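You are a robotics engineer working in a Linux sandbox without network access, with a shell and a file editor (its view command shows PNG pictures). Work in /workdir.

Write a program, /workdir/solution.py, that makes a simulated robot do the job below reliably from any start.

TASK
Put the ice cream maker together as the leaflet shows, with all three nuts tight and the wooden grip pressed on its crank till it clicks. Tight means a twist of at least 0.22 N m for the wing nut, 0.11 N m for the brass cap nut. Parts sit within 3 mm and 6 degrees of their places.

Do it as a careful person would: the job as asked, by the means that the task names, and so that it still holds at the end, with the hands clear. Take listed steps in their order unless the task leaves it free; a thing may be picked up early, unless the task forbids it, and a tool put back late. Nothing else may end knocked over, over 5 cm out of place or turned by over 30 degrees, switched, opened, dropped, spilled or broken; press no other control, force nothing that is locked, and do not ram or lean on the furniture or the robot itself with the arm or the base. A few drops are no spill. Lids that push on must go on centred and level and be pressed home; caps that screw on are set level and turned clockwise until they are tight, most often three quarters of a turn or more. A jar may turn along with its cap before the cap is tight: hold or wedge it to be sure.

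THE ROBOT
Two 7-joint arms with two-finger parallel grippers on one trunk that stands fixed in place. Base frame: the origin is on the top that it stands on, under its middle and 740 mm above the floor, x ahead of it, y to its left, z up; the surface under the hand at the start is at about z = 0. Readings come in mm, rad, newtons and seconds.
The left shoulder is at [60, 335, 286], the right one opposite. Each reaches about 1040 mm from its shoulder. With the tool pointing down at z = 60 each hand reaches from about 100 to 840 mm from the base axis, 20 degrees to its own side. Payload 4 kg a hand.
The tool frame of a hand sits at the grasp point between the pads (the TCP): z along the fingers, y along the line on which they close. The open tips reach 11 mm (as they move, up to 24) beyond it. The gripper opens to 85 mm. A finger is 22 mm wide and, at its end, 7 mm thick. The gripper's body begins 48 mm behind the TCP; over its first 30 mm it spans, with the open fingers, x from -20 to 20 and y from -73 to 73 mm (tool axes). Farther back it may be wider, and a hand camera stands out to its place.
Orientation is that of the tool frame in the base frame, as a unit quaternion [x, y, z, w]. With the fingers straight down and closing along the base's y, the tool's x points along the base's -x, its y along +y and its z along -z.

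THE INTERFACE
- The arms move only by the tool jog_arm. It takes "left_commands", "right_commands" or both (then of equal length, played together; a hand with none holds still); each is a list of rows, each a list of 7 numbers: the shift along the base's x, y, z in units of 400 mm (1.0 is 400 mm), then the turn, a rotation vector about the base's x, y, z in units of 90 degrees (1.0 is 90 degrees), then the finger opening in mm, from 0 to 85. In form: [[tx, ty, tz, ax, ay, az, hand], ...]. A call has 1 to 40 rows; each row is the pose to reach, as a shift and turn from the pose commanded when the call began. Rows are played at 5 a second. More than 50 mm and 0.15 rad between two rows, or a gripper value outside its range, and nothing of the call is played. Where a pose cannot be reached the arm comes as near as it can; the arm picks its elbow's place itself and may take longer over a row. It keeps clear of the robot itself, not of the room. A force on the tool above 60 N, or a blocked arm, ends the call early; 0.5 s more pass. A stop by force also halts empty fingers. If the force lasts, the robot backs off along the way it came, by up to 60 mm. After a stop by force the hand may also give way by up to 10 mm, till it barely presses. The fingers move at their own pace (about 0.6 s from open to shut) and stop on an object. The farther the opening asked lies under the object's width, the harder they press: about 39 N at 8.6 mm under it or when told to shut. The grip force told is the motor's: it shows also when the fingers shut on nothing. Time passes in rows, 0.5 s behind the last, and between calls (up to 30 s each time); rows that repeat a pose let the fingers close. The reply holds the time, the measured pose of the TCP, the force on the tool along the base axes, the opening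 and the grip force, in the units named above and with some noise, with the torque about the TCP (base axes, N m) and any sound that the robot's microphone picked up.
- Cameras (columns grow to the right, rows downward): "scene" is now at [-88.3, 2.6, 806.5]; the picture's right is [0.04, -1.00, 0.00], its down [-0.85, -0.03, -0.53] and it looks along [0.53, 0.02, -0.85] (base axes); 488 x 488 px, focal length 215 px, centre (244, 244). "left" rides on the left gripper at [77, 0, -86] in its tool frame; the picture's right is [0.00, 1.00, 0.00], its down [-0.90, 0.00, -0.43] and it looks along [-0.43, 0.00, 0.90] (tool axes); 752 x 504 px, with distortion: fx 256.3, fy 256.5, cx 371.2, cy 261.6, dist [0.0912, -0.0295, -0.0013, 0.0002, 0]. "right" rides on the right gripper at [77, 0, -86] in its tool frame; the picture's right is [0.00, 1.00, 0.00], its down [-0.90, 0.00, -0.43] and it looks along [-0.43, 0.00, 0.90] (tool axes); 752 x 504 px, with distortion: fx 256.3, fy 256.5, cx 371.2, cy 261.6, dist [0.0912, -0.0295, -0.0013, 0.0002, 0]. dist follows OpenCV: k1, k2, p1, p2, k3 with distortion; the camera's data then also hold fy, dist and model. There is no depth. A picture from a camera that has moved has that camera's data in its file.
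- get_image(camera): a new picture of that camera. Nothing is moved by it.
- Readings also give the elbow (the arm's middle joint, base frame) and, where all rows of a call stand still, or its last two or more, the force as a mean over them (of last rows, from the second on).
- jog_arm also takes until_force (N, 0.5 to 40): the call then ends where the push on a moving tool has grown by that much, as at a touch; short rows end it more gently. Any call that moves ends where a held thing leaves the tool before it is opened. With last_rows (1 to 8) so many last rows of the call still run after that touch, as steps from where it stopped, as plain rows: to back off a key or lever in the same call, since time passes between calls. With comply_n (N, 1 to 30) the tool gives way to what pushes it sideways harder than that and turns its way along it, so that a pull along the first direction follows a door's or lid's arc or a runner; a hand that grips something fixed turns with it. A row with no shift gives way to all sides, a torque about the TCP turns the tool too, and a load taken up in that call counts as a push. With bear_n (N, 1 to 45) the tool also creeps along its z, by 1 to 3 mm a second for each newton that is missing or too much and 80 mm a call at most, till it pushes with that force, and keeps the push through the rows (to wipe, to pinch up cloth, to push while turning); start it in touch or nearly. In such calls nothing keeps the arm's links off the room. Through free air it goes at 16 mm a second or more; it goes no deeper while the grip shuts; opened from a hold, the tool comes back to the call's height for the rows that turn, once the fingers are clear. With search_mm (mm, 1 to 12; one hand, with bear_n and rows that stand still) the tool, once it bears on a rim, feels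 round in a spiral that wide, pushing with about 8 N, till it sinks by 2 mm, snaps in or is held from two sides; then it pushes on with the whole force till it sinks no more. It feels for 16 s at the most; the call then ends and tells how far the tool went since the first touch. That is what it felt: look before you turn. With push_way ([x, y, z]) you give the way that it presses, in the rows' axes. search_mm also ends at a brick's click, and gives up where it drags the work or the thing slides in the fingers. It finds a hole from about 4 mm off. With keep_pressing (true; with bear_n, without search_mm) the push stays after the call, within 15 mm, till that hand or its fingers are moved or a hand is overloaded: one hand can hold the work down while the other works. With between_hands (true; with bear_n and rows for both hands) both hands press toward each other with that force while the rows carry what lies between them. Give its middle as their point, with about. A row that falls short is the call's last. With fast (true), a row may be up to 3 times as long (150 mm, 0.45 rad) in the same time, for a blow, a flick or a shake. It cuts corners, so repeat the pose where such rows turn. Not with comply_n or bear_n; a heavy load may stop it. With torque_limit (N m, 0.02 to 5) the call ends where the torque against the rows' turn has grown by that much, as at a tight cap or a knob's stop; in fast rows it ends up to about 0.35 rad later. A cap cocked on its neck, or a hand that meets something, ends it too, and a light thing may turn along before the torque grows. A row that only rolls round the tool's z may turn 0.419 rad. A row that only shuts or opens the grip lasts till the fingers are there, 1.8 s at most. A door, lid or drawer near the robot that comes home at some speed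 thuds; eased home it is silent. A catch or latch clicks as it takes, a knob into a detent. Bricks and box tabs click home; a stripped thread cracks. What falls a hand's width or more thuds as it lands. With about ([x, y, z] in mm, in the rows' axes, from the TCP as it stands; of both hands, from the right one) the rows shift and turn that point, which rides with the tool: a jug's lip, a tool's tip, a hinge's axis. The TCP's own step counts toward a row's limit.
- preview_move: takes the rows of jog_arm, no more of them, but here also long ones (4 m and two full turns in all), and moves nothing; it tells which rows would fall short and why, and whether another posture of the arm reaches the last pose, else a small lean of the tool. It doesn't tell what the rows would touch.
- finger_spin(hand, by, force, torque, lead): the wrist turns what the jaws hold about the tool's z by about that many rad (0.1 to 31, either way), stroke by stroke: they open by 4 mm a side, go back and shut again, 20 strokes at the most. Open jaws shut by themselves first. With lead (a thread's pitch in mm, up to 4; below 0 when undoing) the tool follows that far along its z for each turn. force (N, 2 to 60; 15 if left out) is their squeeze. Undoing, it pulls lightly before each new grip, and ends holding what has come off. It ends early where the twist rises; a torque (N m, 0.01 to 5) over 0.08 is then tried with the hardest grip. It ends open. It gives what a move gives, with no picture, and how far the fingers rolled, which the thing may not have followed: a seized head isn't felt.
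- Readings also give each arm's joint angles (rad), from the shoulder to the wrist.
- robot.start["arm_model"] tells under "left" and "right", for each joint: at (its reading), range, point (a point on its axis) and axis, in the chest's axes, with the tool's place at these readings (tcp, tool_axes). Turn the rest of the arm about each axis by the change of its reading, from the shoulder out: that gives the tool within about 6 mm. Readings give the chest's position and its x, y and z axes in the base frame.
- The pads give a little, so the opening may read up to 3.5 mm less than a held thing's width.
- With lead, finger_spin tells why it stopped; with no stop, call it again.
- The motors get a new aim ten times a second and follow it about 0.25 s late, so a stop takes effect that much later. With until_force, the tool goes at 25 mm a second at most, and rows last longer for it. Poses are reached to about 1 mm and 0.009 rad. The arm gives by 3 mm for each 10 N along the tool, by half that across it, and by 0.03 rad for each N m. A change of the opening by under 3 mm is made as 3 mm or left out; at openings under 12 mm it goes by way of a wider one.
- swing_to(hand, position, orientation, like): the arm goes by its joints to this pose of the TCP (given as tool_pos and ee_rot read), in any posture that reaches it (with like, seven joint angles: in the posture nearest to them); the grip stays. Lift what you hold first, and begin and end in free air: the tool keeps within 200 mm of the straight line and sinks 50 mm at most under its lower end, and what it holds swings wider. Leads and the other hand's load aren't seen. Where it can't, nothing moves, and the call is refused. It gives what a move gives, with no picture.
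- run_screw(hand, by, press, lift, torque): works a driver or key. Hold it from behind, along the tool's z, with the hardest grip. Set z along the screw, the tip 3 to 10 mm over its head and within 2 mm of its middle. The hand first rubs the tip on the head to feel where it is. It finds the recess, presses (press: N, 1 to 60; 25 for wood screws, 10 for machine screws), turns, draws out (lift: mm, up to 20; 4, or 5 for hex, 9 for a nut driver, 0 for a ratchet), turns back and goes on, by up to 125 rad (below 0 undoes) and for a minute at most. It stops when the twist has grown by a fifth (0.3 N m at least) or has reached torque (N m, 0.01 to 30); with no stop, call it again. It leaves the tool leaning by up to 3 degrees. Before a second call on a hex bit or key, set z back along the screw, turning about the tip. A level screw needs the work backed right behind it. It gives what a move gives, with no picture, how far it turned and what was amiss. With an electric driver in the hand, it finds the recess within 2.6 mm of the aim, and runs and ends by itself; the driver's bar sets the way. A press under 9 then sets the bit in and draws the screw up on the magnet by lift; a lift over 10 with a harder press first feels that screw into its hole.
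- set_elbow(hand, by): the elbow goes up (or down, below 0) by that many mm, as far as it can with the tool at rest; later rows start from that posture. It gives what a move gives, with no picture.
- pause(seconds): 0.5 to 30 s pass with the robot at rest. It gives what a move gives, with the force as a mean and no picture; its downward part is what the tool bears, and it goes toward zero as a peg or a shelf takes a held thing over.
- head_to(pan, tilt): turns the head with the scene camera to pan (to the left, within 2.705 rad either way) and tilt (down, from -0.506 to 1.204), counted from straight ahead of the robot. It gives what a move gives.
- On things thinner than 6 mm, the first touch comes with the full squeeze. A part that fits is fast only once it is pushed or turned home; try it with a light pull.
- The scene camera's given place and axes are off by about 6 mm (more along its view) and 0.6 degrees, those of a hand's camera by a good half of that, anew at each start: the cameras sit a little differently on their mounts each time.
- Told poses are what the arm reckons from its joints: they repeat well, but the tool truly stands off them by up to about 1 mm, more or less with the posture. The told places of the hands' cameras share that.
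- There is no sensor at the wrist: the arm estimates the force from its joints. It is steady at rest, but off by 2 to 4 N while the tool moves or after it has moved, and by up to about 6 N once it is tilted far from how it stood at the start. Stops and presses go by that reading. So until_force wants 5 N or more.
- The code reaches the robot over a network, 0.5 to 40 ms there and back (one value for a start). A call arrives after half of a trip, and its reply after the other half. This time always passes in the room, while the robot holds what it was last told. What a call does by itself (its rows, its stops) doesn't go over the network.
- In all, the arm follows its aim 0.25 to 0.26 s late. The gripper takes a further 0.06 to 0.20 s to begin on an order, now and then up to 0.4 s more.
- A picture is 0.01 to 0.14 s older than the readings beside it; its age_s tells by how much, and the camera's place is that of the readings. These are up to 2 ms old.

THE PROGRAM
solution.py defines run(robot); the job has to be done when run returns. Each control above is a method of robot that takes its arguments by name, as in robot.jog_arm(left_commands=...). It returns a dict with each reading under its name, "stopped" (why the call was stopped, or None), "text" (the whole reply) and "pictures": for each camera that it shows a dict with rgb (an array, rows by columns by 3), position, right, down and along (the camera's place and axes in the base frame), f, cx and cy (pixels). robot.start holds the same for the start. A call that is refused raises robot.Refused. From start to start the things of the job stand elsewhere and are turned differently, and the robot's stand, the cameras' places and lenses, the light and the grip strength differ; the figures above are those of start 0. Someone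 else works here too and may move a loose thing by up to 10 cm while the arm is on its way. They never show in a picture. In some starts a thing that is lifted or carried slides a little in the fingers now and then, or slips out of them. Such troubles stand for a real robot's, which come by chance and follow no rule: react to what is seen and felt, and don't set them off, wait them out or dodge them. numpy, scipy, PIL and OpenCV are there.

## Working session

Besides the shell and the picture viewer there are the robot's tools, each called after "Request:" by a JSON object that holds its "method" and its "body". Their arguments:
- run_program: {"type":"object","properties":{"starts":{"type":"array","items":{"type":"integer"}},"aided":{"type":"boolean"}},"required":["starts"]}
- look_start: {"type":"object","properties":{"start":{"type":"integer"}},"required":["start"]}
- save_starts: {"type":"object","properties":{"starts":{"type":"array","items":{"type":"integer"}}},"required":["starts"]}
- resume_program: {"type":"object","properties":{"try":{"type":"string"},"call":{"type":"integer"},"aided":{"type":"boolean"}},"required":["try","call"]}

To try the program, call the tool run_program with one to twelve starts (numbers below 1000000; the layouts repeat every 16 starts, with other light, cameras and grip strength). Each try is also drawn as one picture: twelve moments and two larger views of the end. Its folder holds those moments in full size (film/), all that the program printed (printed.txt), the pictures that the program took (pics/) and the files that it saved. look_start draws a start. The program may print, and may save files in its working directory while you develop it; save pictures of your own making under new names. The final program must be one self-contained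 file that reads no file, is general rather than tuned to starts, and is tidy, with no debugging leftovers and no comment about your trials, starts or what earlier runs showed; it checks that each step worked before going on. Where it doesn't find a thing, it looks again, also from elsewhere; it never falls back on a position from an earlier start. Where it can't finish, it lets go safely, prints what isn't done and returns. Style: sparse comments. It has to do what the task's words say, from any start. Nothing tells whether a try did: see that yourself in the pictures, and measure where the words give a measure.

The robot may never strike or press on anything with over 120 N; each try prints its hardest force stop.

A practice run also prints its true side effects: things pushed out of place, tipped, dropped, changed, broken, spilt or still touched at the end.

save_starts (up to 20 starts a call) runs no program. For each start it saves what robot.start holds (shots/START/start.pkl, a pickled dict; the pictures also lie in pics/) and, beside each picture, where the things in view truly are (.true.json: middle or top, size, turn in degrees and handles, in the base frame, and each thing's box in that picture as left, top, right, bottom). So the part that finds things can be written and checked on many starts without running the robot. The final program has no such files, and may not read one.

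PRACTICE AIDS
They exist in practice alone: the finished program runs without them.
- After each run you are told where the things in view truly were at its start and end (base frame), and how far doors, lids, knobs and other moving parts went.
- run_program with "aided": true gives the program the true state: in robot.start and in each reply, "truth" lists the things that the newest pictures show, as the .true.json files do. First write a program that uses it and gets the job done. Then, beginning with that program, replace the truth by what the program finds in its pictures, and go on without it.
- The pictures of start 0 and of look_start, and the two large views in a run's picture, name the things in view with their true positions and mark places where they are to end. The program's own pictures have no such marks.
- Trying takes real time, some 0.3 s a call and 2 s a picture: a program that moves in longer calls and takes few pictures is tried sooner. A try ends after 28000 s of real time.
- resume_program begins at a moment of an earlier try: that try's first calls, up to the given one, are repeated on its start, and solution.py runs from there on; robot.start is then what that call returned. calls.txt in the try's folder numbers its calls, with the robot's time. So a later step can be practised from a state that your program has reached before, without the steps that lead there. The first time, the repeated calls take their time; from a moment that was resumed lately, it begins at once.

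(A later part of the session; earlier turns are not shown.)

```bash
cd /workdir; cat src/a_math.py src/b_shape.py src/c_view.py
```

```text
"""Puts the ice cream maker together: can, dasher, lid, frame, wing nuts, crank, cap nut, grip.

Lengths are mm and angles rad. A pose is a 4 x 4 matrix in the base frame.
"""
import functools
import itertools
from typing import NamedTuple

import cv2
import numpy as np
from scipy.ndimage import map_coordinates
from scipy.optimize import least_squares
from scipy.spatial import ConvexHull, cKDTree
from scipy.spatial.transform import Rotation

EX, EY, EZ = np.eye(3)
DEG = np.pi / 180
HANDS = ("left", "right")


class Trouble(Exception):
    """A step did not work."""


# ---------------------------------------------------------------- poses

def norm(v):
    return np.linalg.norm(v, axis=-1)


def unit(v):
    v = np.asarray(v, float)
    return v / np.maximum(norm(v), 1e-12)[..., None]


def wrap(angle, period=2 * np.pi):
    return (angle + period / 2) % period - period / 2


def heading(v):
    return np.arctan2(v[1], v[0])


def level(angle):
    return np.array([np.cos(angle), np.sin(angle), 0.0])


def between(a, b):
    return np.arccos(np.clip(unit(a) @ unit(b), -1, 1))


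def turn(rotvec):
    return Rotation.from_rotvec(rotvec).as_matrix()


def rotvec_of(R):
    return Rotation.from_matrix(R[:3, :3]).as_rotvec()


def pose(p=(0, 0, 0), R=None):
    T = np.eye(4)
    T[:3, 3] = p
    if R is not None:
        T[:3, :3] = R[:3, :3]
    return T


def upright(p, yaw=0.0):
    return pose(p, turn(yaw * EZ))


def axes(z, x):
    """The rotation with this z axis and its x axis nearest to x."""
    z = unit(z)
    y = unit(np.cross(z, x))
    return np.stack([np.cross(y, z), y, z], axis=-1)


def inverse(T):
    return pose(-T[:3, :3].T @ T[:3, 3], T[:3, :3].T)


def apply(T, X):
    return np.asarray(X, float) @ T[:3, :3].T + T[:3, 3]


def shifted(T, d):
    return pose(T[:3, 3] + d, T)


def turned(T, rotvec, about):
    R = turn(rotvec)
    return pose(about + R @ (T[:3, 3] - about), R @ T[:3, :3])


def gap(A, B):
    """Distance and angle between two poses."""
    return norm(A[:3, 3] - B[:3, 3]), norm(rotvec_of(A[:3, :3] @ B[:3, :3].T))


def tool_down(p, yaw=0.0, lean=0.0, side=0.0):
    """The tool pointing down with its camera looking towards yaw; lean lowers the camera."""
    return pose(p, turn(yaw * EZ) @ np.diag([-1.0, 1, -1]) @ turn(-lean * EY) @ turn(side * EX))


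def grid(*ranges):
    return np.stack(np.meshgrid(*ranges, indexing="ij"), -1).reshape(-1, len(ranges))


# ---------------------------------------------------------------- shapes

def ring(radius, z, sides=32, at=(0, 0)):
    a = np.arange(sides) * 2 * np.pi / sides
    r = radius * (1 + (np.pi / sides) ** 2 / 3)
    return np.c_[at[0] + r * np.cos(a), at[1] + r * np.sin(a), np.full(sides, z)]


def lathe(*profile, sides=32, at=(0, 0)):
    return np.concatenate([ring(r, z, sides, at) for r, z in profile])


def box(x0, x1, y0, y1, z0, z1):
    return grid([x0, x1], [y0, y1], [z0, z1]).astype(float)


class Shape:
    """A union of convex solids, with outlines drawn on faces that look up (marks) or down."""

    def __init__(self, solids, marks=(), undersides=()):
        self.solids = solids
        self.points = np.concatenate(solids)
        self.bounds = [(s.min(0), s.max(0)) for s in (self.points, *solids)]
        self.middle = sum(self.bounds[0]) / 2
        self.planes, edges = [], []
        for solid in solids:
            hull = ConvexHull(solid)
            normals = hull.equations[:, :3]
            self.planes.append(np.unique(hull.equations.round(5), axis=0))
            for i, (corners, others) in enumerate(zip(hull.simplices, hull.neighbors)):
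                for k, j in enumerate(others):
                    if j > i and normals[i] @ normals[j] < 0.9999:
                        a, b = solid[np.delete(corners, k)]
                        edges.append([a, b, normals[i], normals[j]])
        for loops, facing in ((marks, EZ), (undersides, -EZ)):
            for loop in loops:
                edges += [[a, b, facing, 0 * EZ] for a, b in zip(loop, np.roll(loop, 1, 0))]
        self.a, self.b, self.n1, self.n2 = np.array(edges).transpose(1, 0, 2)
        self.sharp = np.sum(self.n1 * self.n2, 1) < 0.6

    def skins(self):
        return [np.r_[solid, surface([solid], 40)] for solid in self.solids]

    def meets(self, X, radius):
        """Whether any of the balls about these points touches the shape."""
        def within(low, high):
            k = np.all((X + radius[:, None] > low) & (X - radius[:, None] < high), 1)
            return X[k], radius[k]

        X, radius = within(*self.bounds[0])
        for planes, bounds in zip(self.planes, self.bounds[1:]) if len(X) else ():
            Y, r = within(*bounds)
            if np.any((Y @ planes[:, :3].T + planes[:, 3]).max(1) < r):
                return True
        return False

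    def hides(self, X, eye, shrink=0.3):
        """Which of the points lie behind or within a solid, seen from eye."""
        hidden = np.zeros(len(X), bool)
        sight = unit(X - eye)
        for planes, (low, high) in zip(self.planes, self.bounds[1:]):
            to_middle = (low + high) / 2 - eye
            if not np.any(to_middle @ to_middle - (sight @ to_middle) ** 2 < norm(high - low) ** 2 / 4):
                continue
            here = X @ planes[:, :3].T + planes[:, 3] + shrink
            slope = (planes[:, :3] @ eye + planes[:, 3] + shrink) - here
            t = -here / np.where(np.abs(slope) < 1e-9, 1e-9, slope)
            enter = np.where(slope < 0, t, 0).max(1)
            leave = np.where(slope >= 0, t, 1).min(1)
            hidden |= np.maximum(enter, 0) < np.minimum(leave, 1)
        return hidden

    def outline(self, eye, step):
        """Points about step apart on the edges that show from eye, and their directions."""
        sight = unit(eye - (self.a + self.b) / 2)
        f1, f2 = np.sum(sight * self.n1, 1), np.sum(sight * self.n2, 1)
        shown = np.flatnonzero((f1 * f2 < 0) | self.sharp & (np.maximum(f1, f2) > 0.1))
        along = self.b[shown] - self.a[shown]
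        length = norm(np.cross(along, sight[shown]))
        ends = np.cumsum(length)
        if len(ends) == 0 or ends[-1] < step:
            return np.zeros((0, 3)), np.zeros((0, 3))
        s = np.arange(step / 2, ends[-1], step)
        k = np.searchsorted(ends, s)
        X = self.b[shown][k] - along[k] * ((ends[k] - s) / length[k])[:, None]
        free = ~self.hides(X, eye)
        return X[free], unit(along[k][free])


def surface(solids, spacing):
    """Points about spacing apart all over the solids' faces."""
    found = list(solids)
    for solid in solids:
        for corners in solid[ConvexHull(solid).simplices]:
            n = int(norm(corners - np.roll(corners, 1, 0)).max() / spacing * 1.5) + 1
            share = grid(*[np.linspace(0, 1, n + 1)] * 2)
            found.append(corners[0] + share[share.sum(1) < 1.001] @ (corners[1:] - corners[0]))
    found = np.concatenate(found)
    return found[np.unique(np.round(found / spacing), axis=0, return_index=True)[1]]


def rod(a, b, radius):
    along = pose(a, axes(b - a, [0.3, 0.5, 0.8]))
    return apply(along, lathe((radius, -radius), (radius, norm(b - a) + radius), sides=8))


def tip_reach(width):
    """How far the finger tips stand out beyond the TCP at this opening."""
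    return np.sqrt(57.15 ** 2 - (width / 2 - 4.9) ** 2) - 32.2


@functools.cache
def gripper_shape(width):
    y, z = width / 2, tip_reach(width)
    half = [box(-11, 11, y, y + 7.5, z - 38, z),
            box(-8, 8, y + 6, y + 14, z - 46, z - 14),
            np.r_[box(-19, 19, y, y + 13, z - 52, z - 39), box(-19, 19, 6, 20, -84, -74)],
            np.r_[box(-14, 14, y + 10, y + 32, z - 58, z - 43), box(-14, 14, 20, 30 + y, -92, -80)]]
    return Shape(half + [s * [1, -1, 1] for s in half]
                 + [box(-11, 11, -16, 16, -90, -48), box(-30, 30, -40, 40, -100, -58)])


WRIST = [box(60, 100, -15, 15, -124, -81), box(30, 70, -10, 10, -125, -100), box(-57, -30, -17, 17, -128, -90),
         box(0, 85, -45, 45, -170, -140), lathe((38, -75), (45, -170), sides=12)]


@functools.cache
def hand_balls(width):
    """Balls (x, y, z, radius) that cover the hand at this opening, with a margin."""
    solids = gripper_shape(width).solids
    groups = ((solids[0:8:4], 5, 0.8), (solids[1:8:4], 7, 2.5), (solids[2:4] + solids[6:] + WRIST, 16, 7))
    balls = []
    for group, spacing, radius in groups:
        X = np.concatenate([surface(group, spacing), *group])
        balls.append(np.c_[X, np.full(len(X), radius)])
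    return np.concatenate(balls)

# ---------------------------------------------------------------- pictures

NOMINAL_MOUNT = pose([77, 0, -86.5], axes([-0.4297, 0, 0.903], EY))

# Straight stretches of one open finger's outline, in the tool frame: from, to, points on it.
FINGER_EDGES = (
    (6.40, -42.61, 10.72, -6.90, -42.60, 10.62, 5),
    (-10.53, -42.60, 6.67, -10.65, -42.58, -24.95, 8),
    (10.04, -48.03, 8.91, 9.88, -43.36, 9.13, 3),
    (7.25, -55.97, -22.40, 7.14, -55.96, -7.69, 6),
    (7.20, -66.58, -33.27, 7.15, -61.75, -31.46, 4),
    (12.15, -72.15, -55.05, 12.25, -73.70, -42.18, 8),
    (17.10, -30.41, -48.15, 17.26, -21.86, -58.16, 8),
    (10.35, -14.35, -48.63, 10.40, -8.62, -48.66, 5),
    (10.37, -6.88, -48.90, 10.31, -1.30, -50.37, 4),
    (12.20, -69.40, -34.84, 12.13, -67.47, -34.63, 2),
    (12.25, -73.67, -38.92, 12.11, -71.40, -35.52, 3),
    (16.04, -52.84, -35.87, 11.84, -53.77, -28.92, 3),
    (7.99, -22.11, -53.34, 8.91, -17.70, -51.00, 4),
)
USUAL_TINT = np.array([-0.07, -0.16])
HUE_AND_LIGHT = np.c_[1.6 * (np.eye(3) - 1 / 3), np.full(3, 1 / 3)].astype(np.float32)


# Ranges of View.tones, counted from those of the table.
COLOURS = {
    "table": ((-0.02, 0.02), (-0.02, 0.02), (-0.6, 0.4)),
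    "pail": ((-0.25, -0.11), (-0.12, 0.04), (-2.0, 0.1)),
    "red": ((0.55, 1.5), (-0.1, 0.2), (-1.8, 0.0)),
    "steel": ((0.03, 0.11), (0.12, 0.25), (-1.2, 0.8)),
    "bright": ((0.03, 0.09), (0.12, 0.25), (-0.2, 0.8)),
    "dark": ((0.0, 0.12), (0.11, 0.25), (-2.0, -0.5)),
    "brass": ((0.1, 0.5), (-2.0, -0.33), (-1.0, 0.8)),
    "beech": ((0.16, 0.34), (-0.3, -0.16), (-0.4, 0.6)),
    "board": ((0.19, 0.3), (-0.18, 0.0), (-0.6, 0.4)),
    "paper": ((0.06, 0.12), (0.03, 0.09), (-0.1, 0.7)),
}


def sample(image, uv):
    return map_coordinates(image, [uv[..., 1], uv[..., 0]], order=1, mode="nearest")


def told_camera(picture):
    return pose(picture["position"], axes(picture["along"], picture["right"]))


class View:
    """A picture with its camera's pose; for a hand camera also the tool's pose and opening."""

    def __init__(self, picture, camera, tool=None, width=85.0, robot=(), tint=USUAL_TINT):
        self.picture, self.camera, self.tool, self.width = picture, camera, tool, width
        self.robot, self.tint = robot, tint
        self.eye = camera[:3, 3]
        self.rgb = picture["rgb"]
        self.size = np.array(self.rgb.shape[1::-1])
        self.f = np.array([picture["f"], picture.get("fy", picture["f"])])
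        self.centre = np.array([picture["cx"], picture["cy"]]) - 0.5
        self.dist = np.array(picture.get("dist", np.zeros(5)), float)
        self.gripper = None if tool is None else gripper_shape(round(width))
        self.cache = {}

    def project(self, X, camera=None):
        camera = self.camera if camera is None else camera
        c = (X - camera[:3, 3]) @ camera[:3, :3]
        depth = np.maximum(c[..., 2], 1e-3)
        x, y = np.clip(c[..., 0] / depth, -1.8, 1.8), np.clip(c[..., 1] / depth, -1.4, 1.4)
        k1, k2, p1, p2 = self.dist[:4]
        r = x * x + y * y
        g = 1 + k1 * r + k2 * np.minimum(r, 3.2) ** 2
        return self.centre + self.f * np.stack([x * g + 2 * p1 * x * y + p2 * (r + 2 * x * x),
                                                y * g + p1 * (r + 2 * y * y) + 2 * p2 * x * y], -1)

    def rays(self, uv):
        d = (np.asarray(uv, float).reshape(-1, 1, 2) - self.centre) / self.f
        d = cv2.undistortPointsIter(d, np.eye(3), self.dist, None, None, (3, 30, 1e-7))[:, 0]
        return unit(np.c_[d, np.ones(len(d))] @ self.camera[:3, :3].T)

    def on_plane(self, uv, z):
        d = self.rays(uv)
        return self.eye + d * ((z - self.eye[2]) / np.minimum(d[:, 2], -1e-3))[:, None]

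    def inside(self, uv, border=4):
        return np.all((uv > border) & (uv < self.size - 1 - border), -1)

    def cover(self, things):
        """For each pixel, about how far away the nearest of these things is."""
        depth = np.full(self.rgb.shape[:2], np.inf, np.float32)
        patches = []
        for shape, T in things:
            for skin in shape.skins:
                X = apply(T, skin)
                X = X[(X - self.eye) @ self.camera[:3, 2] > 0.3 * norm(X - self.eye)]
                if len(X) > 3:
                    patches.append((norm(X - self.eye).min(), cv2.convexHull(self.project(X).astype(np.int32))))
        for distance, hull in sorted(patches, key=lambda patch: -patch[0]):
            cv2.fillConvexPoly(depth, hull, float(distance))
        return cv2.erode(depth, np.ones((5, 5)))

    def robot_cover(self):
        return self.cover(self.robot)

    def before(self, X, depth):
        """Which points are in the picture and nearer than depth, and their pixels."""
        uv = self.project(X)
        free = self.inside(uv) & ((X - self.eye) @ self.camera[:3, 2] > 15)
        u, v = np.round(uv[free]).astype(int).T
        free[free] = norm(X[free] - self.eye) < depth[v, u]
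        return free, uv

    def shows(self, X, others=()):
        """Which points are in the picture and not hidden by the robot or by other things."""
        free = self.before(X, self.robot_cover)[0]
        blockers = list(others) if self.tool is None else [(self.gripper, self.tool), *others]
        for shape, T in blockers:
            into = inverse(T)
            free[free] = ~shape.hides(apply(into, X[free]), apply(into, self.eye), -0.4)
        return free

    def tones(self):
        """Logarithms of red over green, blue over green, and green."""
        c = np.log(cv2.GaussianBlur(self.rgb.astype(np.float32), (0, 0), 0.8) + 4)
        return np.dstack([c[..., 0] - c[..., 1], c[..., 2] - c[..., 1], c[..., 1]])

    def colour(self, name):
        """How well each pixel fits one of COLOURS."""
        if name not in self.cache:
            some = self.tones[::4, ::4]
            table = some[(norm(some[..., :2] - self.tint) < 0.03) & (some[..., 2] > 4.2), 2]
            light = np.median(table) if len(table) > 500 else 5.1
            tones = self.tones - np.float32([*self.tint, light])
            low, high = np.float32(COLOURS[name]).T
            beyond = np.maximum(np.maximum(low - tones, tones - high), 0) / np.float32([0.035, 0.035, 0.2])
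            self.cache[name] = np.exp(-0.5 * np.sum(beyond ** 2, 2))
        return self.cache[name]

    def tensor(self, blur):
        """Products of the colour gradients, with changes of hue counted more than of light."""
        if blur not in self.cache:
            c = cv2.GaussianBlur(self.rgb.astype(np.float32), (0, 0), blur)
            scale = np.hypot(blur, 1) / 8 / (cv2.GaussianBlur(c, (0, 0), 6) + 25)
            gx, gy = (cv2.Sobel(c, -1, i, 1 - i) * scale @ HUE_AND_LIGHT for i in (1, 0))
            self.cache[blur] = np.dstack([(a * b).sum(2) for a, b in ((gx, gx), (gx, gy), (gy, gy))])
        return self.cache[blur]

    def edge(self, uv, n, blur=0.7):
        """Strength of an edge that crosses the normals n at the pixels uv."""
        flat = uv.reshape(-1, uv.shape[-2], 2).astype(np.float32)
        J = cv2.remap(self.tensor(blur), flat, None, cv2.INTER_LINEAR).reshape(*uv.shape[:-1], 3)
        x, y = n[..., 0], n[..., 1]
        across = J[..., 0] * x * x + 2 * J[..., 1] * x * y + J[..., 2] * y * y
        return np.sqrt(np.maximum(across - 1.5 * (J[..., 0] + J[..., 2] - across), 0))

    def contour(self, shape, T, others=(), step=3.0):
        """The shape's visible edge points (base frame), their pixels and normals there."""
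        eye = apply(inverse(T), self.eye)
        X, along = shape.outline(eye, step * norm(eye - shape.points.mean(0)) / self.f[0])
        X, along = apply(T, X), along @ T[:3, :3].T
        free = self.shows(X, others)
        X, along = X[free], along[free]
        uv = self.project(X)
        return X, uv, unit(self.project(X + 0.1 * along) - uv)[:, ::-1] * [1, -1]


def table_tint(views):
    """The table's hue as one camera shows it: the one that has the boards' hue beside it."""
    X = grid(np.arange(100.0, 700, 6), np.arange(-350.0, 350, 6), [0])
    hues = np.concatenate([v.tones[tuple(v.project(X[v.shows(X)]).astype(int).T[::-1])][:, :2] for v in views])
    bins = np.arange(-0.7025, 0.7, 0.005)
    votes = np.histogram2d(*hues.T, [bins, bins])[0]
    boards = np.roll(cv2.GaussianBlur(votes, (0, 0), 7), (-44, 10), (0, 1))
    tints = grid(bins[1:], bins[1:]) - 0.0025
    votes = cv2.GaussianBlur(votes, (0, 0), 3) * np.sqrt(boards + 0.01)
    return tints[(votes.ravel() * np.exp(-(norm(tints - USUAL_TINT) / 0.3) ** 2)).argmax()]


def finger_mount(views):
    """Where a hand camera sits in the tool frame, from the outline of its open fingers."""
    ends = np.array(FINGER_EDGES)
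    X = np.concatenate([np.linspace(e[:3], e[3:6], int(e[6])) for e in ends])
    along = np.repeat(unit(ends[:, 3:6] - ends[:, :3]), ends[:, 6].astype(int), 0)
    X, along = np.r_[X, X * [1, -1, 1]], np.r_[along, along * [-1, 1, -1]]
    grey = np.mean([cv2.cvtColor(v.rgb, cv2.COLOR_RGB2GRAY) for v in views], 0, dtype=np.float32)

    def mount(x):
        return NOMINAL_MOUNT @ pose(x[:3], turn(x[3:6]))

    def pixels(x, points=X):
        return views[0].project(points, mount(x))

    x = np.zeros(7)
    n = unit(pixels(x, X + 0.1 * along) - pixels(x))[:, ::-1] * [1, -1]
    shifts = grid(*[np.arange(-10.0, 10.1)] * 3)
    uv = views[0].project(X - (shifts @ NOMINAL_MOUNT[:3, :3].T)[:, None], NOMINAL_MOUNT)
    soft = cv2.GaussianBlur(np.sqrt(grey), (0, 0), 1.5)
    contrast = np.clip(sample(soft, uv + 2.5 * n) - sample(soft, uv - 2.5 * n), -1, 2)
    x[:3] = shifts[contrast.sum(1).argmax()]
    grey = cv2.GaussianBlur(grey, (0, 0), 0.8)
    for reach in (6, 3, 2):
        uv, s = pixels(x), np.arange(-reach - 1, reach + 1.01, 0.25)
        line = uv[:, None] + s[:, None] * n[:, None]
        profile = sum(sample(grey, line + k * (n[:, ::-1] * [1, -1])[:, None]) for k in (-1, 0, 1)) / 3
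        rise = profile[:, 8:] - profile[:, :-8]
        top = rise.max(1, keepdims=True)
        weight = np.exp((rise - top) / (0.08 * np.abs(top) + 1e-6))
        found = uv + n * (weight @ s[4:-4] / weight.sum(1))[:, None]
        good = (top[:, 0] > np.maximum(12, rise[:, [0, -1]].max(1))) & views[0].inside(uv)

        def misses(y):
            across = (np.sum((pixels(y) - found) * n, 1) + y[6])[good]
            return np.r_[across / 0.3, y[:3] / 4, y[3:6] / 0.006, y[6] / 0.5]

        x = least_squares(misses, x, loss="cauchy", x_scale=[1, 1, 1, 0.01, 0.01, 0.01, 1]).x
    return mount(x)


# ---------------------------------------------------------------- fitting shapes to pictures

EDGE = 0.02


def moved_by(T, x):
    return pose(T[:3, 3] + x[:3], turn(x[3:6]) @ T[:3, :3])


def support(shape, T, views, others=()):
    """The share of the shape's visible outline that lies on edges of the pictures."""
    hits = []
    for view in views:
        X, uv, n = view.contour(shape, T, others)
        if len(X):
            line = uv[:, None] + np.array([-3.0, -0.7, 0, 0.7, 3])[:, None] * n[:, None]
            e = view.edge(line, n[:, None])
            peak = e[:, 1:4].max(1)
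            hits.append(np.clip((peak - e[:, [0, 4]].min(1)) / EDGE, 0, 1))
    hits = np.concatenate(hits) if hits else []
    return float(np.sum(hits) / (len(hits) + 8))


def refine(shape, T, views, prior, others=(), reaches=(6, 4, 3, 2, 1.5)):
    """Moves the pose till the shape's outline lies on the pictures' edges.

    prior(T) gives residuals, in standard deviations, for what else is known of the pose.
    """
    for reach in reaches:
        seen = []
        s = np.arange(-reach - 0.5, reach + 0.51, 0.5)
        for view in views:
            X, uv, n = view.contour(shape, T, others)
            if len(X) < 4:
                continue
            line = uv[:, None] + s[:, None] * n[:, None]
            side = (n[:, ::-1] * [1, -1])[:, None]
            e = sum(view.edge(line + k * side, n[:, None]) for k in (-1.2, 0, 1.2)) / 3
            before, mid, after = e[:, :-2], e[:, 1:-1], e[:, 2:]
            peaks = (mid >= before) & (mid > after) & (mid > 0.35 * EDGE)
            value = peaks * mid / (mid + 2 * EDGE) * np.exp(-(s[1:-1] / reach) ** 2)
            k = (np.arange(len(X)), value.argmax(1))
            bend = np.minimum(before[k] - 2 * mid[k] + after[k], -1e-9)
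            offset = s[1:-1][k[1]] + 0.25 * np.clip((before[k] - after[k]) / bend, -1, 1)
            weight = peaks[k] * np.minimum(mid[k] / (1.5 * EDGE), 1)
            seen.append((view, apply(inverse(T), X), uv + offset[:, None] * n, n, weight))
        if not seen:
            break
        weight = np.concatenate([item[4] for item in seen])

        def misses(x):
            U = moved_by(T, x)
            return np.concatenate([np.sum((v.project(apply(U, X)) - uv) * n, 1)
                                   for v, X, uv, n, _ in seen] + [prior(U)])

        for _ in range(3):
            r = misses(np.zeros(6))
            steps = np.diag([0.05] * 3 + [5e-4] * 3)
            J = np.stack([(misses(d) - r) / d.max() for d in steps], 1)
            w = np.ones(len(r))
            w[:len(weight)] = 0.5 * weight / (1 + (r[:len(weight)] / (0.3 * reach)) ** 2)
            H = J.T @ (J * w[:, None]) + np.diag([0.02] * 3 + [20.0] * 3)
            T = moved_by(T, -np.linalg.solve(H, J.T @ (w * r)))
    return T


def slide(shape, T, views, shifts, others=(), blur=1.5):
    """The best of these shifts of the pose, and how well the outline meets edges there."""
    total, count = np.zeros(len(shifts)), 8
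    for view in views:
        X, uv, n = view.contour(shape, T, others, step=4.0)
        if len(X):
            e = view.edge(view.project(X + shifts[:, None]), n, blur)
            total += (e / (e + 1.5 * EDGE)).sum(1)
            count += len(X)
    k = total.argmax()
    return total[k] / count, shifted(T, shifts[k])


def spread(radius, step, heights=(0.0,)):
    line = np.arange(-round(radius / step), round(radius / step) + 1) * step
    shifts = grid(line, line, heights)
    return shifts[norm(shifts[:, :2]) <= radius + 0.1]


def near(T0, shift, angle):
    """A prior: within these deviations of T0, along and about the base axes."""
    return lambda T: np.r_[(T[:3, 3] - T0[:3, 3]) / shift, rotvec_of(T @ inverse(T0)) / angle]
```

```bash
cd /workdir; cat src/d_arm.py src/e_parts.py src/f_find.py
```

```text
# ---------------------------------------------------------------- arms

def spin(axis, angles):
    return turn(np.multiply.outer(angles, axis))


def zyz(R):
    return (np.arctan2(R[:, 1, 2], R[:, 0, 2]), np.arccos(np.clip(R[:, 2, 2], -1, 1)),
            np.arctan2(R[:, 2, 1], -R[:, 2, 0]))


class Arm:
    """Kinematics of one arm, for choosing postures."""

    def __init__(self, model, chest):
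        self.at = np.array(model["at"])
        self.point = np.array(model["point"]) + chest
        self.axis = unit(model["axis"])
        self.low, self.high = np.array(model["range"]).T
        self.tool = pose(np.array(model["tcp"]) + chest, np.array(model["tool_axes"]).T)
        tools, joints, ways = self.forward(np.zeros((1, 7)))
        self.rest = tools[0, :3, :3]
        self.sign = np.sign(ways[0].sum(1))
        self.shoulder = np.r_[joints[0, 0, :2], joints[0, 1, 2]]
        self.upper, self.fore, self.hand = np.diff(np.r_[joints[0, [1, 3, 5], 2], tools[0, 2, 3]])

    def forward(self, q):
        """Tool poses, joint places and joint axes for rows of joint angles."""
        R, t = np.tile(np.eye(3), (len(q), 1, 1)), np.zeros((len(q), 3))
        joints, ways = [], []
        for i in range(7):
            joints.append(R @ self.point[i] + t)
            ways.append(R @ self.axis[i])
            R = R @ spin(self.axis[i], q[:, i] - self.at[i])
            t = joints[-1] - R @ self.point[i]
        T = np.tile(np.eye(4), (len(q), 1, 1))
        T[:, :3, :3], T[:, :3, 3] = R @ self.tool[:3, :3], R @ self.tool[:3, 3] + t
        return T, np.stack(joints, 1), np.stack(ways, 1)

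    def tool_at(self, q):
        return self.forward(q[None])[0][0]

    def room(self, q):
        return np.minimum(q - self.low, self.high - q)

    def cost(self, q):
        """How near rows of joint angles are to limits and to stretched joints."""
        return (8 * np.sum(np.maximum(0.45 - self.room(q), 0) ** 2, 1) + 0.06 * np.sum(q[:, [0, 2, 4]] ** 2, 1)
                + 6 * np.maximum(0.7 - q[:, 3], 0) ** 2 + 4 * np.maximum(0.35 - np.abs(q[:, 5]), 0))

    def postures(self, T, swivels=np.arange(-75, 76, 15) * DEG):
        """Joint angles that reach the pose with the elbow up, each with a cost."""
        swivel, shoulder_flip, wrist_flip = grid(swivels, [0, 1], [0, 1]).T
        wrist = np.tile(T[:3, 3] - self.hand * T[:3, 2] - self.shoulder, (len(swivel), 1))
        if not 215 < norm(wrist[0]) < self.upper + self.fore + 5:
            return np.zeros((0, 7)), np.zeros(0)
        for _ in range(3):
            d = np.minimum(norm(wrist), self.upper + self.fore - 0.5)[:, None]
            n = unit(wrist)
            up = unit(EZ - n * n[:, 2:])
            ahead = (d * d + self.upper ** 2 - self.fore ** 2) / (2 * d)
            out = np.cos(swivel)[:, None] * up + np.sin(swivel)[:, None] * np.cross(n, up)
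            elbow = ahead * n + np.sqrt(np.maximum(self.upper ** 2 - ahead ** 2, 1)) * out
            e1, e2 = unit(elbow), unit(d * n - elbow)
            R = axes(e1, e2)
            bend = np.arccos(np.clip(np.sum(e1 * e2, 1), -1, 1))
            rest = (R @ spin(EY, bend)).transpose(0, 2, 1) @ T[:3, :3] @ self.rest.T
            q = np.stack([*zyz(R), bend, *zyz(rest)], 1)
            for first, flip in ((0, shoulder_flip), (4, wrist_flip)):
                q[:, [first, first + 2]] += np.pi * flip[:, None]
                q[:, first + 1] *= 1 - 2 * flip
            q = wrap(q * self.sign)
            error = self.forward(q)[0][:, :3, 3] - T[:3, 3]
            wrist = wrist - error
        good = (norm(error) < 4) & (self.room(q).min(1) > 0.04) & (q[:, 3] > 0.25)
        cost = self.cost(q) + 0.8 * swivel ** 2 + 0.3 * wrist_flip
        order = np.flatnonzero(good)[np.argsort(cost[good])]
        return q[order], cost[order]

    def strain(self, places, pointing):
        """A quick estimate of the postures' cost for many places and directions of the tool."""
        wrist = places - self.hand * pointing - self.shoulder
        d = norm(wrist)[..., None]
        ahead = (d * d + self.upper ** 2 - self.fore ** 2) / (2 * d)
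        n = wrist / d
        elbow = ahead * n + np.sqrt(np.maximum(self.upper ** 2 - ahead ** 2, 1)) * unit(EZ - n * n[..., 2:])
        bend = np.arccos(np.clip(np.sum(unit(wrist - elbow) * pointing, -1), -1, 1))
        d = d[..., 0]
        cost = ((d - 520) / 210) ** 4 + 12 * np.maximum(bend - 1.6, 0) ** 2 + 4 * np.maximum(0.35 - bend, 0)
        return np.where((d > 235) & (d < self.upper + self.fore - 6) & (bend < 2.45), cost, np.inf)

    def towards(self, q, T, stiff=300.0):
        """Moves the joints from q as near to the pose as they get; stiff weighs the angles."""
        far, angle = gap(T, self.tool_at(q))
        weight = np.repeat([1, stiff], 3)
        for k in [*range(int(far / 30 + angle / 0.2) + 1, 0, -1), 1, 1, 1]:
            tools, joints, ways = self.forward(q[None])
            miss = np.r_[T[:3, 3] - tools[0, :3, 3], rotvec_of(T @ inverse(tools[0]))] * weight
            J = np.c_[np.cross(ways[0], tools[0, :3, 3] - joints[0]), ways[0]].T * weight[:, None]
            free = np.clip(self.room(q) / 0.3, 0.15, 1)
            step = free * (J.T @ np.linalg.solve(J * free @ J.T + 100 * np.eye(6), miss / k))
            q = np.clip(q + step / max(1, np.abs(step).max() / 0.3), self.low + 0.05, self.high - 0.05)
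            q[3] = max(q[3], 0.25)
        return q

    def follow(self, q, T):
        """The posture that a straight move from q to the pose ends in, or None."""
        q = self.towards(q, T)
        far, angle = gap(T, self.tool_at(q))
        return q if far < 1 and angle < 0.01 else None

    def links(self, q):
        """The middle of the upper arm, the elbow, the wrist and the flange, for rows of angles."""
        tools, joints, _ = self.forward(q)
        return np.concatenate([joints[:, [2, 3, 5]], (tools[:, :3, 3] - 190 * tools[:, :3, 2])[:, None]], 1)

# ---------------------------------------------------------------- the parts
# Each has its z along its axis, upwards as assembled, and its origin at its underside.

STUD_X, STUD_TOP, RIM_Z, LUG_Z = 110.0, 207.0, 160.0, 180.0


def both_sides(*solids):
    return [s * [k, 1, 1] for s in solids for k in (1, -1)]


def plate(corners, half):
    return np.array([(x, y, z) for x, z in corners for y in (-half, half)], float)


PAIL = Shape([lathe((84, 0), (100, RIM_Z), sides=48),
              *both_sides(box(94, 124, -16, 16, 166, LUG_Z),
                          lathe((4, LUG_Z), (4, STUD_TOP), sides=16, at=(STUD_X, 0)))],
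             [ring(88, RIM_Z, 48)])
CAN = Shape([lathe((50, 0), (50, 145), sides=48)], [ring(47.8, 145, 48)])
DASHER = Shape([lathe((1.5, 0), (3.5, 3), (3.5, 10), sides=12), lathe((5, 10), (5, 184.5), sides=16),
                box(-3.8, 3.8, -3.8, 3.8, 184.5, 196.5),
                lathe((2.8, 196.5), (2.8, 207), sides=12),
                *[box(-43, 43, -1.5, 1.5, z - 3, z + 3) for z in (13.5, 48.3, 83.3)],
                *[box(-2, 2, -38, 38, z - 3, z + 3) for z in (14, 115.7)],
                *[box(-2.7, 2.7, y - 3.5, y + 3.5, 12, 119) for y in (-40.5, 40.5)]])
LID = Shape([lathe((53, 0), (53, 11), sides=48), lathe((14.5, 11), (14.5, 26))], [ring(5.5, 26)])
FRAME = Shape([box(-102, 102, -11, 11, 0, 10), lathe((17.5, 0), (17.5, 22)),
               *both_sides(lathe((15, 0), (15, 11), at=(STUD_X, 0)))],
              [ring(5.5, 22), *both_sides(ring(4.6, 11, at=(STUD_X, 0)))])
WING_NUT = Shape([lathe((8.5, 0), (8.5, 15), sides=24),
                  *both_sides(plate([(8, 2.5), (10.5, 2.8), (19.4, 16.3), (18, 24), (11.2, 23), (8, 15.5)], 1.7))],
                 [ring(4, 15, 16)], [ring(4, 0, 16)])
CRANK = Shape([box(-11, 11, -11, 11, 0, 12), box(11, 75, -8, 8, 0, 8), lathe((4, 8), (4, 33), (3, 36), sides=16, at=(65, 0))],
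              [np.array([(4.3, 4.3, 12), (-4.3, 4.3, 12), (-4.3, -4.3, 12), (4.3, -4.3, 12)])])
CAP_NUT = Shape([lathe((11.5, 0), (11.5, 14)), lathe((12, 14), (11, 17), (7, 19.2), (0.1, 20))])
GRIP = Shape([lathe((10.3, 0), (10.3, 28)), lathe((10.3, 28), (12.5, 33), (13.3, 38), (11.8, 44), (7, 49))],
             undersides=[ring(4.5, 0, 16)])
SLAB = box(-120, 120, -150, 150, 0, 8)
LABEL = np.array([(-42, -149, 8), (42, -149, 8), (42, -136, 8), (-42, -136, 8)], float)
CAN_BOARD = Shape([SLAB, lathe((40, 8), (40, 19), at=(0, -74))], [LABEL])
FRAME_BOARD = Shape([SLAB, box(-114, -61, -76, -64, 8, 18), box(-114, -61, 64, 76, 8, 18)], [LABEL])
LEAFLET = Shape([np.r_[box(-210, 210, -96, -94, 0, 1), box(-210, 210, 54, 56, 264, 265)],
                 box(-210, 210, -94, 96, 0, 2)])

# The robot's column and the posts of its arms.
STAND = Shape([lathe((44, 0), (44, 85), sides=16), box(-135, 74, -25, 25, 80, 110),
               rod(np.array([0, 0, 120]), np.array([-110, 0, 700]), 22),
               *[lathe((47, 0), (47, 160), (55, 260), (55, 335), sides=16, at=(60, y)) for y in (-330, 330)]])


def staves(profile, count):
    """A hollow wall as convex pieces."""
    rings = np.array([ring(r, z, count) for r, z in profile])
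    return [np.r_[rings[:, k - 1], rings[:, k]] for k in range(count)]


def leaning(tilt, side=90):
    """The upward direction in a thing that leans by tilt degrees, with that side of it raised."""
    return level(side * DEG) * np.sin(tilt * DEG) + EZ * np.cos(tilt * DEG)


class Pinch(NamedTuple):
    """A place for the fingers: they close along way on point, which lies depth behind their tips."""
    point: np.ndarray
    way: np.ndarray
    width: float
    depth: float
    cost: float = 0.0


def all_round(height, width, depth, cost=0.0, radius=0.0):
    return [Pinch(height * EZ + radius * way, way, width, depth, cost)
            for way in ring(1, 0, 24)[:24 if radius else 12]]


class Kind:
    """A sort of thing.

    paint: points within it, by colour. rests: its upward directions when it lies about, the
    usual ones first. folds: how many turns about its axis look alike, 0 for a round thing.
    floor: the usual height of what it lies on. bulk: its shape with its hollows.
    """

    def __init__(self, name, shape, paint, rests=([EZ],), folds=0, floor=4.0, bulk=None, pinches=()):
        self.name, self.shape, self.rests, self.folds, self.floor = name, shape, rests, folds, floor
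        self.bulk, self.pinches = bulk or shape, pinches
        self.paint = {colour: np.reshape(points, (-1, 3)).astype(float) for colour, points in paint.items()}
        self.radius = norm(shape.points - shape.middle).max()

    def skin(self):
        return surface(self.shape.solids, np.clip(self.radius / 8, 4, 10))

    def balls_at(self, T, radius=1.0):
        return np.c_[apply(T, self.skin), np.full(len(self.skin), radius)]

    def lowest(self, T):
        return apply(T, self.shape.points)[:, 2].min()

    def resting(self, upward, yaw, floor):
        """The pose in which it lies on that level with its middle over the origin."""
        T = pose(R=turn(yaw * EZ) @ axes(upward, EX if abs(upward[0]) < 0.9 else EY).T)
        return shifted(T, [*-apply(T, self.shape.middle)[:2], floor - self.lowest(T)])

    def yaws(self, upward, step):
        folds = self.folds if upward[2] ** 2 > 0.9999 else 1
        return np.linspace(0, 2 * np.pi / folds, round(2 * np.pi / folds / step), False) if folds else [0.0]

    def twin(self, T, like):
        """Of the poses that look just like T, the one nearest to like."""
        R = T[:3, :3].T @ like[:3, :3]
        yaw = np.arctan2(R[1, 0] - R[0, 1], R[0, 0] + R[1, 1])
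        return T @ upright(0, yaw - wrap(yaw, 2 * np.pi / self.folds) if self.folds else yaw)

    def grasps(self):
        """Tool poses in the thing's frame, each with its pinch."""
        poses, pinches = [], []
        for pinch, flip, angle in itertools.product(self.pinches, (1, -1), np.arange(-150, 151, 15) * DEG):
            y = unit(pinch.way) * flip
            z = turn(angle * y) @ -EZ
            R = axes(z, np.cross(y, z))
            for aside in (0, -3.5, 3.5, -6.5, 6.5) if self.radius < 35 and angle else (0,):
                G = pose(pinch.point + R @ [aside, 0, pinch.depth - tip_reach(pinch.width)], R)
                balls = hand_balls(round(pinch.width) + 9)
                if not self.bulk.meets(apply(G, balls[:, :3]), balls[:, 3]):
                    poses.append(G)
                    pinches.append(pinch._replace(cost=pinch.cost + 0.03 * abs(aside)))
        return np.array(poses), pinches


def on_axis(*heights):
    return np.outer(heights, EZ)


pail_kind = Kind(
    "pail", PAIL,
    {"pail": np.r_[ring(94, RIM_Z, 12), ring(60, 130, 4)], "red": grid([-118, -104, 104, 118], [-9, 9], [176])},
    folds=2, floor=0,
    bulk=Shape(staves([(72, 0), (85, 0), (88, RIM_Z), (101, RIM_Z)], 16) + PAIL.solids[1:]
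               + both_sides(plate([(90, 85), (99, 85), (116, 166), (98, 166)], 16))))
leaflet_kind = Kind(
    "leaflet", LEAFLET,
    {"paper": [(x, -96 + 0.57 * z, z) for x, z in grid(np.arange(-200, 201, 80), [10, 90, 170, 255])],
     "table": np.r_[grid(np.arange(-200, 201, 100), [-110, 110], [0]), grid([-224, 224], [-90, 0, 90], [0])]},
    folds=1, floor=0, bulk=Shape([LEAFLET.points]))
board_paint = {"board": grid(np.arange(-112, 113, 56), np.arange(-130, 141, 54), [8]),
               "paper": grid([-36, 36], [-142], [8])}
board_kinds = [Kind("board", shape, board_paint, folds=1, floor=0) for shape in (CAN_BOARD, FRAME_BOARD)]
can_kind = Kind(
    "can", CAN, {"steel": np.r_[ring(43, 145, 12), ring(22, 145, 4)]}, ([EZ, leaning(8)], [leaning(90)]),
    bulk=Shape(staves([(47.8, 0), (50, 0), (47.8, 145), (50, 145)], 16)), pinches=all_round(135, 2.5, 12, radius=49))
dasher_kind = Kind(
    "dasher", DASHER,
    {"steel": np.r_[on_axis(*range(10, 200, 20)), grid([-36, 36], [0], [13.5, 48.3, 83.3])],
     "beech": grid([0], [-41, 41], [25, 50, 75, 105])},
    ([leaning(90, 45), leaning(90, 135)], [leaning(tilt, side) for tilt in (80, 102) for side in (45, 135)],
     [leaning(tilt, side) for tilt in (15, 30, 45, 62) for side in (0, 45, 90, 135)]),
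    folds=2, pinches=all_round(168, 10, 12, 0.3) + all_round(138, 10, 12))
lid_kind = Kind(
    "lid", LID, {"bright": np.r_[ring(46, 10, 12), ring(28, 10, 6)]}, ([EZ], [leaning(8), leaning(160), -EZ]),
    pinches=all_round(19, 29, 6.5) + all_round(21, 29, 4.5, 0.5))
frame_kind = Kind(
    "frame", FRAME, {"red": np.r_[grid([-119, -90, -60, -30, 30, 60, 90, 119], [-5, 5], [8]), ring(12, 20, 4)]},
    ([EZ, leaning(6, 0)], [leaning(90), leaning(174, 0)]), folds=2, floor=12,
    pinches=[Pinch(13 * EZ, EY, 35, 9), *all_round(17, 35, 5, 0.6)])
crank_kind = Kind(
    "crank", CRANK, {"dark": np.r_[grid([-8, 8], [-8, 8], [10]), grid([20, 35, 50, 71], [-4, 4], [6])]},
    ([EZ], [leaning(90, 90), leaning(90, -90), leaning(160, 0)]), folds=1, floor=8,
    pinches=[Pinch(7 * EZ, EY, 22, 5), Pinch(np.array([30, 0, 5]), EY, 16, 3.5, 0.8)])
cap_kind = Kind(
    "cap nut", CAP_NUT, {"brass": np.r_[ring(7, 10, 6), on_axis(14)]}, ([EZ], [leaning(90), -EZ]),
    pinches=all_round(10, 23.5, 6.5))
grip_kind = Kind(
    "grip", GRIP, {"beech": np.r_[ring(6, 5, 3), ring(6, 20, 3), ring(8, 38, 4), on_axis(44)]},
    ([leaning(85), leaning(72), leaning(99), EZ],), pinches=all_round(38, 26.5, 7) + all_round(12, 20.6, 6))
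wing_kind = Kind(
    "wing nut", WING_NUT, {"steel": [(-15, 0, 18), (15, 0, 18), (-10, 0, 10), (10, 0, 10), (0, 0, 4), (0, 0, 11)]},
    ([leaning(90), leaning(127), EZ], [leaning(90, 70), leaning(90, 110), -EZ]), folds=2,
    pinches=[Pinch(9 * EZ, EY, 17, 6.5),
             *[Pinch(17 * EZ, level(a * DEG), 38.5, 4.5, abs(a) / 20) for a in (0, -10, 10, -20, 20)]])


# ---------------------------------------------------------------- finding things

class Scan:
    """What several views show of a patch of the table, on level planes."""

    def __init__(self, views, low, high, step, known=(), table=None):
        self.views, self.step, self.known = views, step, known
        self.axes = [np.arange(low[i], high[i], step) for i in (0, 1)]
        self.places = grid(*self.axes, [0.0])
        self.size = (len(self.axes[0]), len(self.axes[1]))
        self.covers = [np.minimum(v.robot_cover, v.cover([*known, *([(v.gripper, v.tool)] if v.gripper else [])]))
                       for v in views]
        self.allowed = np.ones(self.size, bool)
        if table is not None:
            self.allowed = (depth_within(table, self.places) > -25).reshape(self.size)
        self.layers = {}

    def layer(self, colour, z):
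        """The share of the views in which each place at this height has the colour."""
        z = round(z / self.step / 1.5) * self.step * 1.5
        if (colour, z) not in self.layers:
            X, total, weight = self.places + z * EZ, 0, 0.3
            for view, cover in zip(self.views, self.covers):
                free, uv = view.before(X, cover)
                w = (free * (600 / norm(X - view.eye)) ** 2).reshape(self.size)
                uv = uv.astype(np.float32).reshape(*self.size, 2)
                total, weight = total + w * cv2.remap(view.colour(colour), uv, None, cv2.INTER_LINEAR), weight + w
            self.layers[colour, z] = np.float32((total + 0.1) / weight)
        return self.layers[colour, z]

    def mean_at(self, colour, points):
        total = 0
        for x, y, z in points:
            shift = np.float32([[1, 0, -round(y / self.step)], [0, 1, -round(x / self.step)]])
            total += cv2.warpAffine(self.layer(colour, z), shift, self.size[::-1], flags=cv2.INTER_NEAREST)
        return total / len(points)

    def matches(self, kind, T, count):
        """The places at which the kind, turned like T, has its colours within it and not around it."""
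        score = np.average([self.mean_at(colour, apply(T, points)) for colour, points in kind.paint.items()],
                           0, [len(points) for points in kind.paint.values()]).astype(np.float32)
        ways, corners = ring(1, 0, 10), apply(T, kind.shape.points)
        around = corners[(corners @ ways.T).argmax(0)] + (5 + 1.5 * self.step) * ways
        score = (score - 0.5 * self.mean_at(next(iter(kind.paint)), around)) * self.allowed
        for _ in range(count):
            i, j = np.unravel_index(score.argmax(), self.size)
            yield score[i, j], shifted(T, [self.axes[0][i], self.axes[1][j], 0])
            cv2.circle(score, (int(j), int(i)), int(20 / self.step) + 2, 0, -1)


def depth_within(polygon, X):
    """How far the points lie within a convex polygon, given by the equations of its sides."""
    return -(X[..., :2] @ polygon[:, :2].T + polygon[:, 2]).max(-1)


def find_table(views):
    scan = Scan(views, (-300, -900), (1100, 800), 10)
    green = cv2.morphologyEx(np.uint8(scan.layer("table", 0) > 0.55), cv2.MORPH_OPEN, np.ones((3, 3)))
    _, labels, stats, _ = cv2.connectedComponentsWithStats(green)
    top = (stats[labels, cv2.CC_STAT_AREA] > 100) & (green > 0)
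    if not top.any():
        raise Trouble("the table is not to be seen")
    corners = cv2.boxPoints(cv2.minAreaRect(np.float32(scan.places[top.ravel(), :2])))
    return ConvexHull(corners).equations


def colour_fit(kind, T, views, others=()):
    """The share of the kind's painted points that have their colours in the pictures."""
    values = [0.0]
    for view in views:
        for colour, points in kind.paint.items():
            X = apply(T, points)
            values += list(sample(view.colour(colour), view.project(X[view.shows(X, others)])))
    return float(np.sum(values) / (len(values) - 0.5))


def likeness(kind, T, views, others=()):
    """From 0 to 1: how well the pictures show such a thing at this pose."""
    return support(kind.shape, T, views, others) * np.sqrt(colour_fit(kind, T, views, others))


def best_views(kind, T, views, others=(), count=3):
    X = apply(T, kind.skin[::len(kind.skin) // 20])
    worth = np.array([v.shows(X, others).mean() / norm(X.mean(0) - v.eye) for v in views])
    return [views[k] for k in np.argsort(-worth)[:count] if worth[k] > 0.35 * worth.max()]


def lying_near(kind, T):
    """A prior for a thing that rests about at this pose."""
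    if kind.floor == 0:
        return near(T, np.array([30, 30, 0.3]), np.array([0.002, 0.002, 0.3]))
    return near(T, np.array([15, 15, 5.0]), np.array([0.12, 0.12, 0.3]))


def fitted(kind, T, views, others=()):
    T = refine(kind.shape, T, views, lying_near(kind, T), others)
    return likeness(kind, T, views, others), T


def rivals(kind, T, views, others):
    """Fits that are easily mistaken for this one: turned about, and shifted lengthwise."""
    views = best_views(kind, T, views, others)
    lengthwise = T[:3, np.ptp(kind.shape.points, axis=0).argmax()] * [1, 1, 0]
    shifts = np.outer(np.linspace(-0.4, 0.4, 101) * kind.radius, lengthwise)
    starts = turned(T, np.pi * EZ, apply(T, kind.shape.middle)), slide(kind.shape, T, views, shifts, others)[1]
    return [fitted(kind, start, views, others) for start in starts]


def search(kind, scan, others=(), enough=0.5):
    """The pose at which the scan shows such a thing best, with its likeness."""
    best = (0.0, None)
    turn_step = np.clip(14 / kind.radius, 6 * DEG, 24 * DEG)
    for rests in kind.rests:
        turns = [kind.resting(upward, yaw, kind.floor) for upward in rests for yaw in kind.yaws(upward, turn_step)]
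        count = max(3 if kind.radius < 60 else 1, 10 // len(turns))
        guesses = [found for T in turns for found in scan.matches(kind, T, count)]
        guesses.sort(key=lambda guess: -guess[0])
        slid = []
        for score, T in guesses[:90 if kind.radius < 60 else 30]:
            views = best_views(kind, T, scan.views, others)
            if score > max(0.12, 0.55 * guesses[0][0]) and views:
                edges, T = slide(kind.shape, T, views, spread(2 * scan.step, scan.step / 2), others)
                slid.append((edges * np.sqrt(score), T, views))
        fits = [fitted(kind, T, views, others) for _, T, views in sorted(slid, key=lambda item: -item[0])[:6]]
        best = max([best, *fits], key=lambda fit: fit[0])
        if best[1] is not None:
            best = max(best, *rivals(kind, best[1], scan.views, others), key=lambda fit: fit[0])
        if best[0] > enough:
            break
    return best
```

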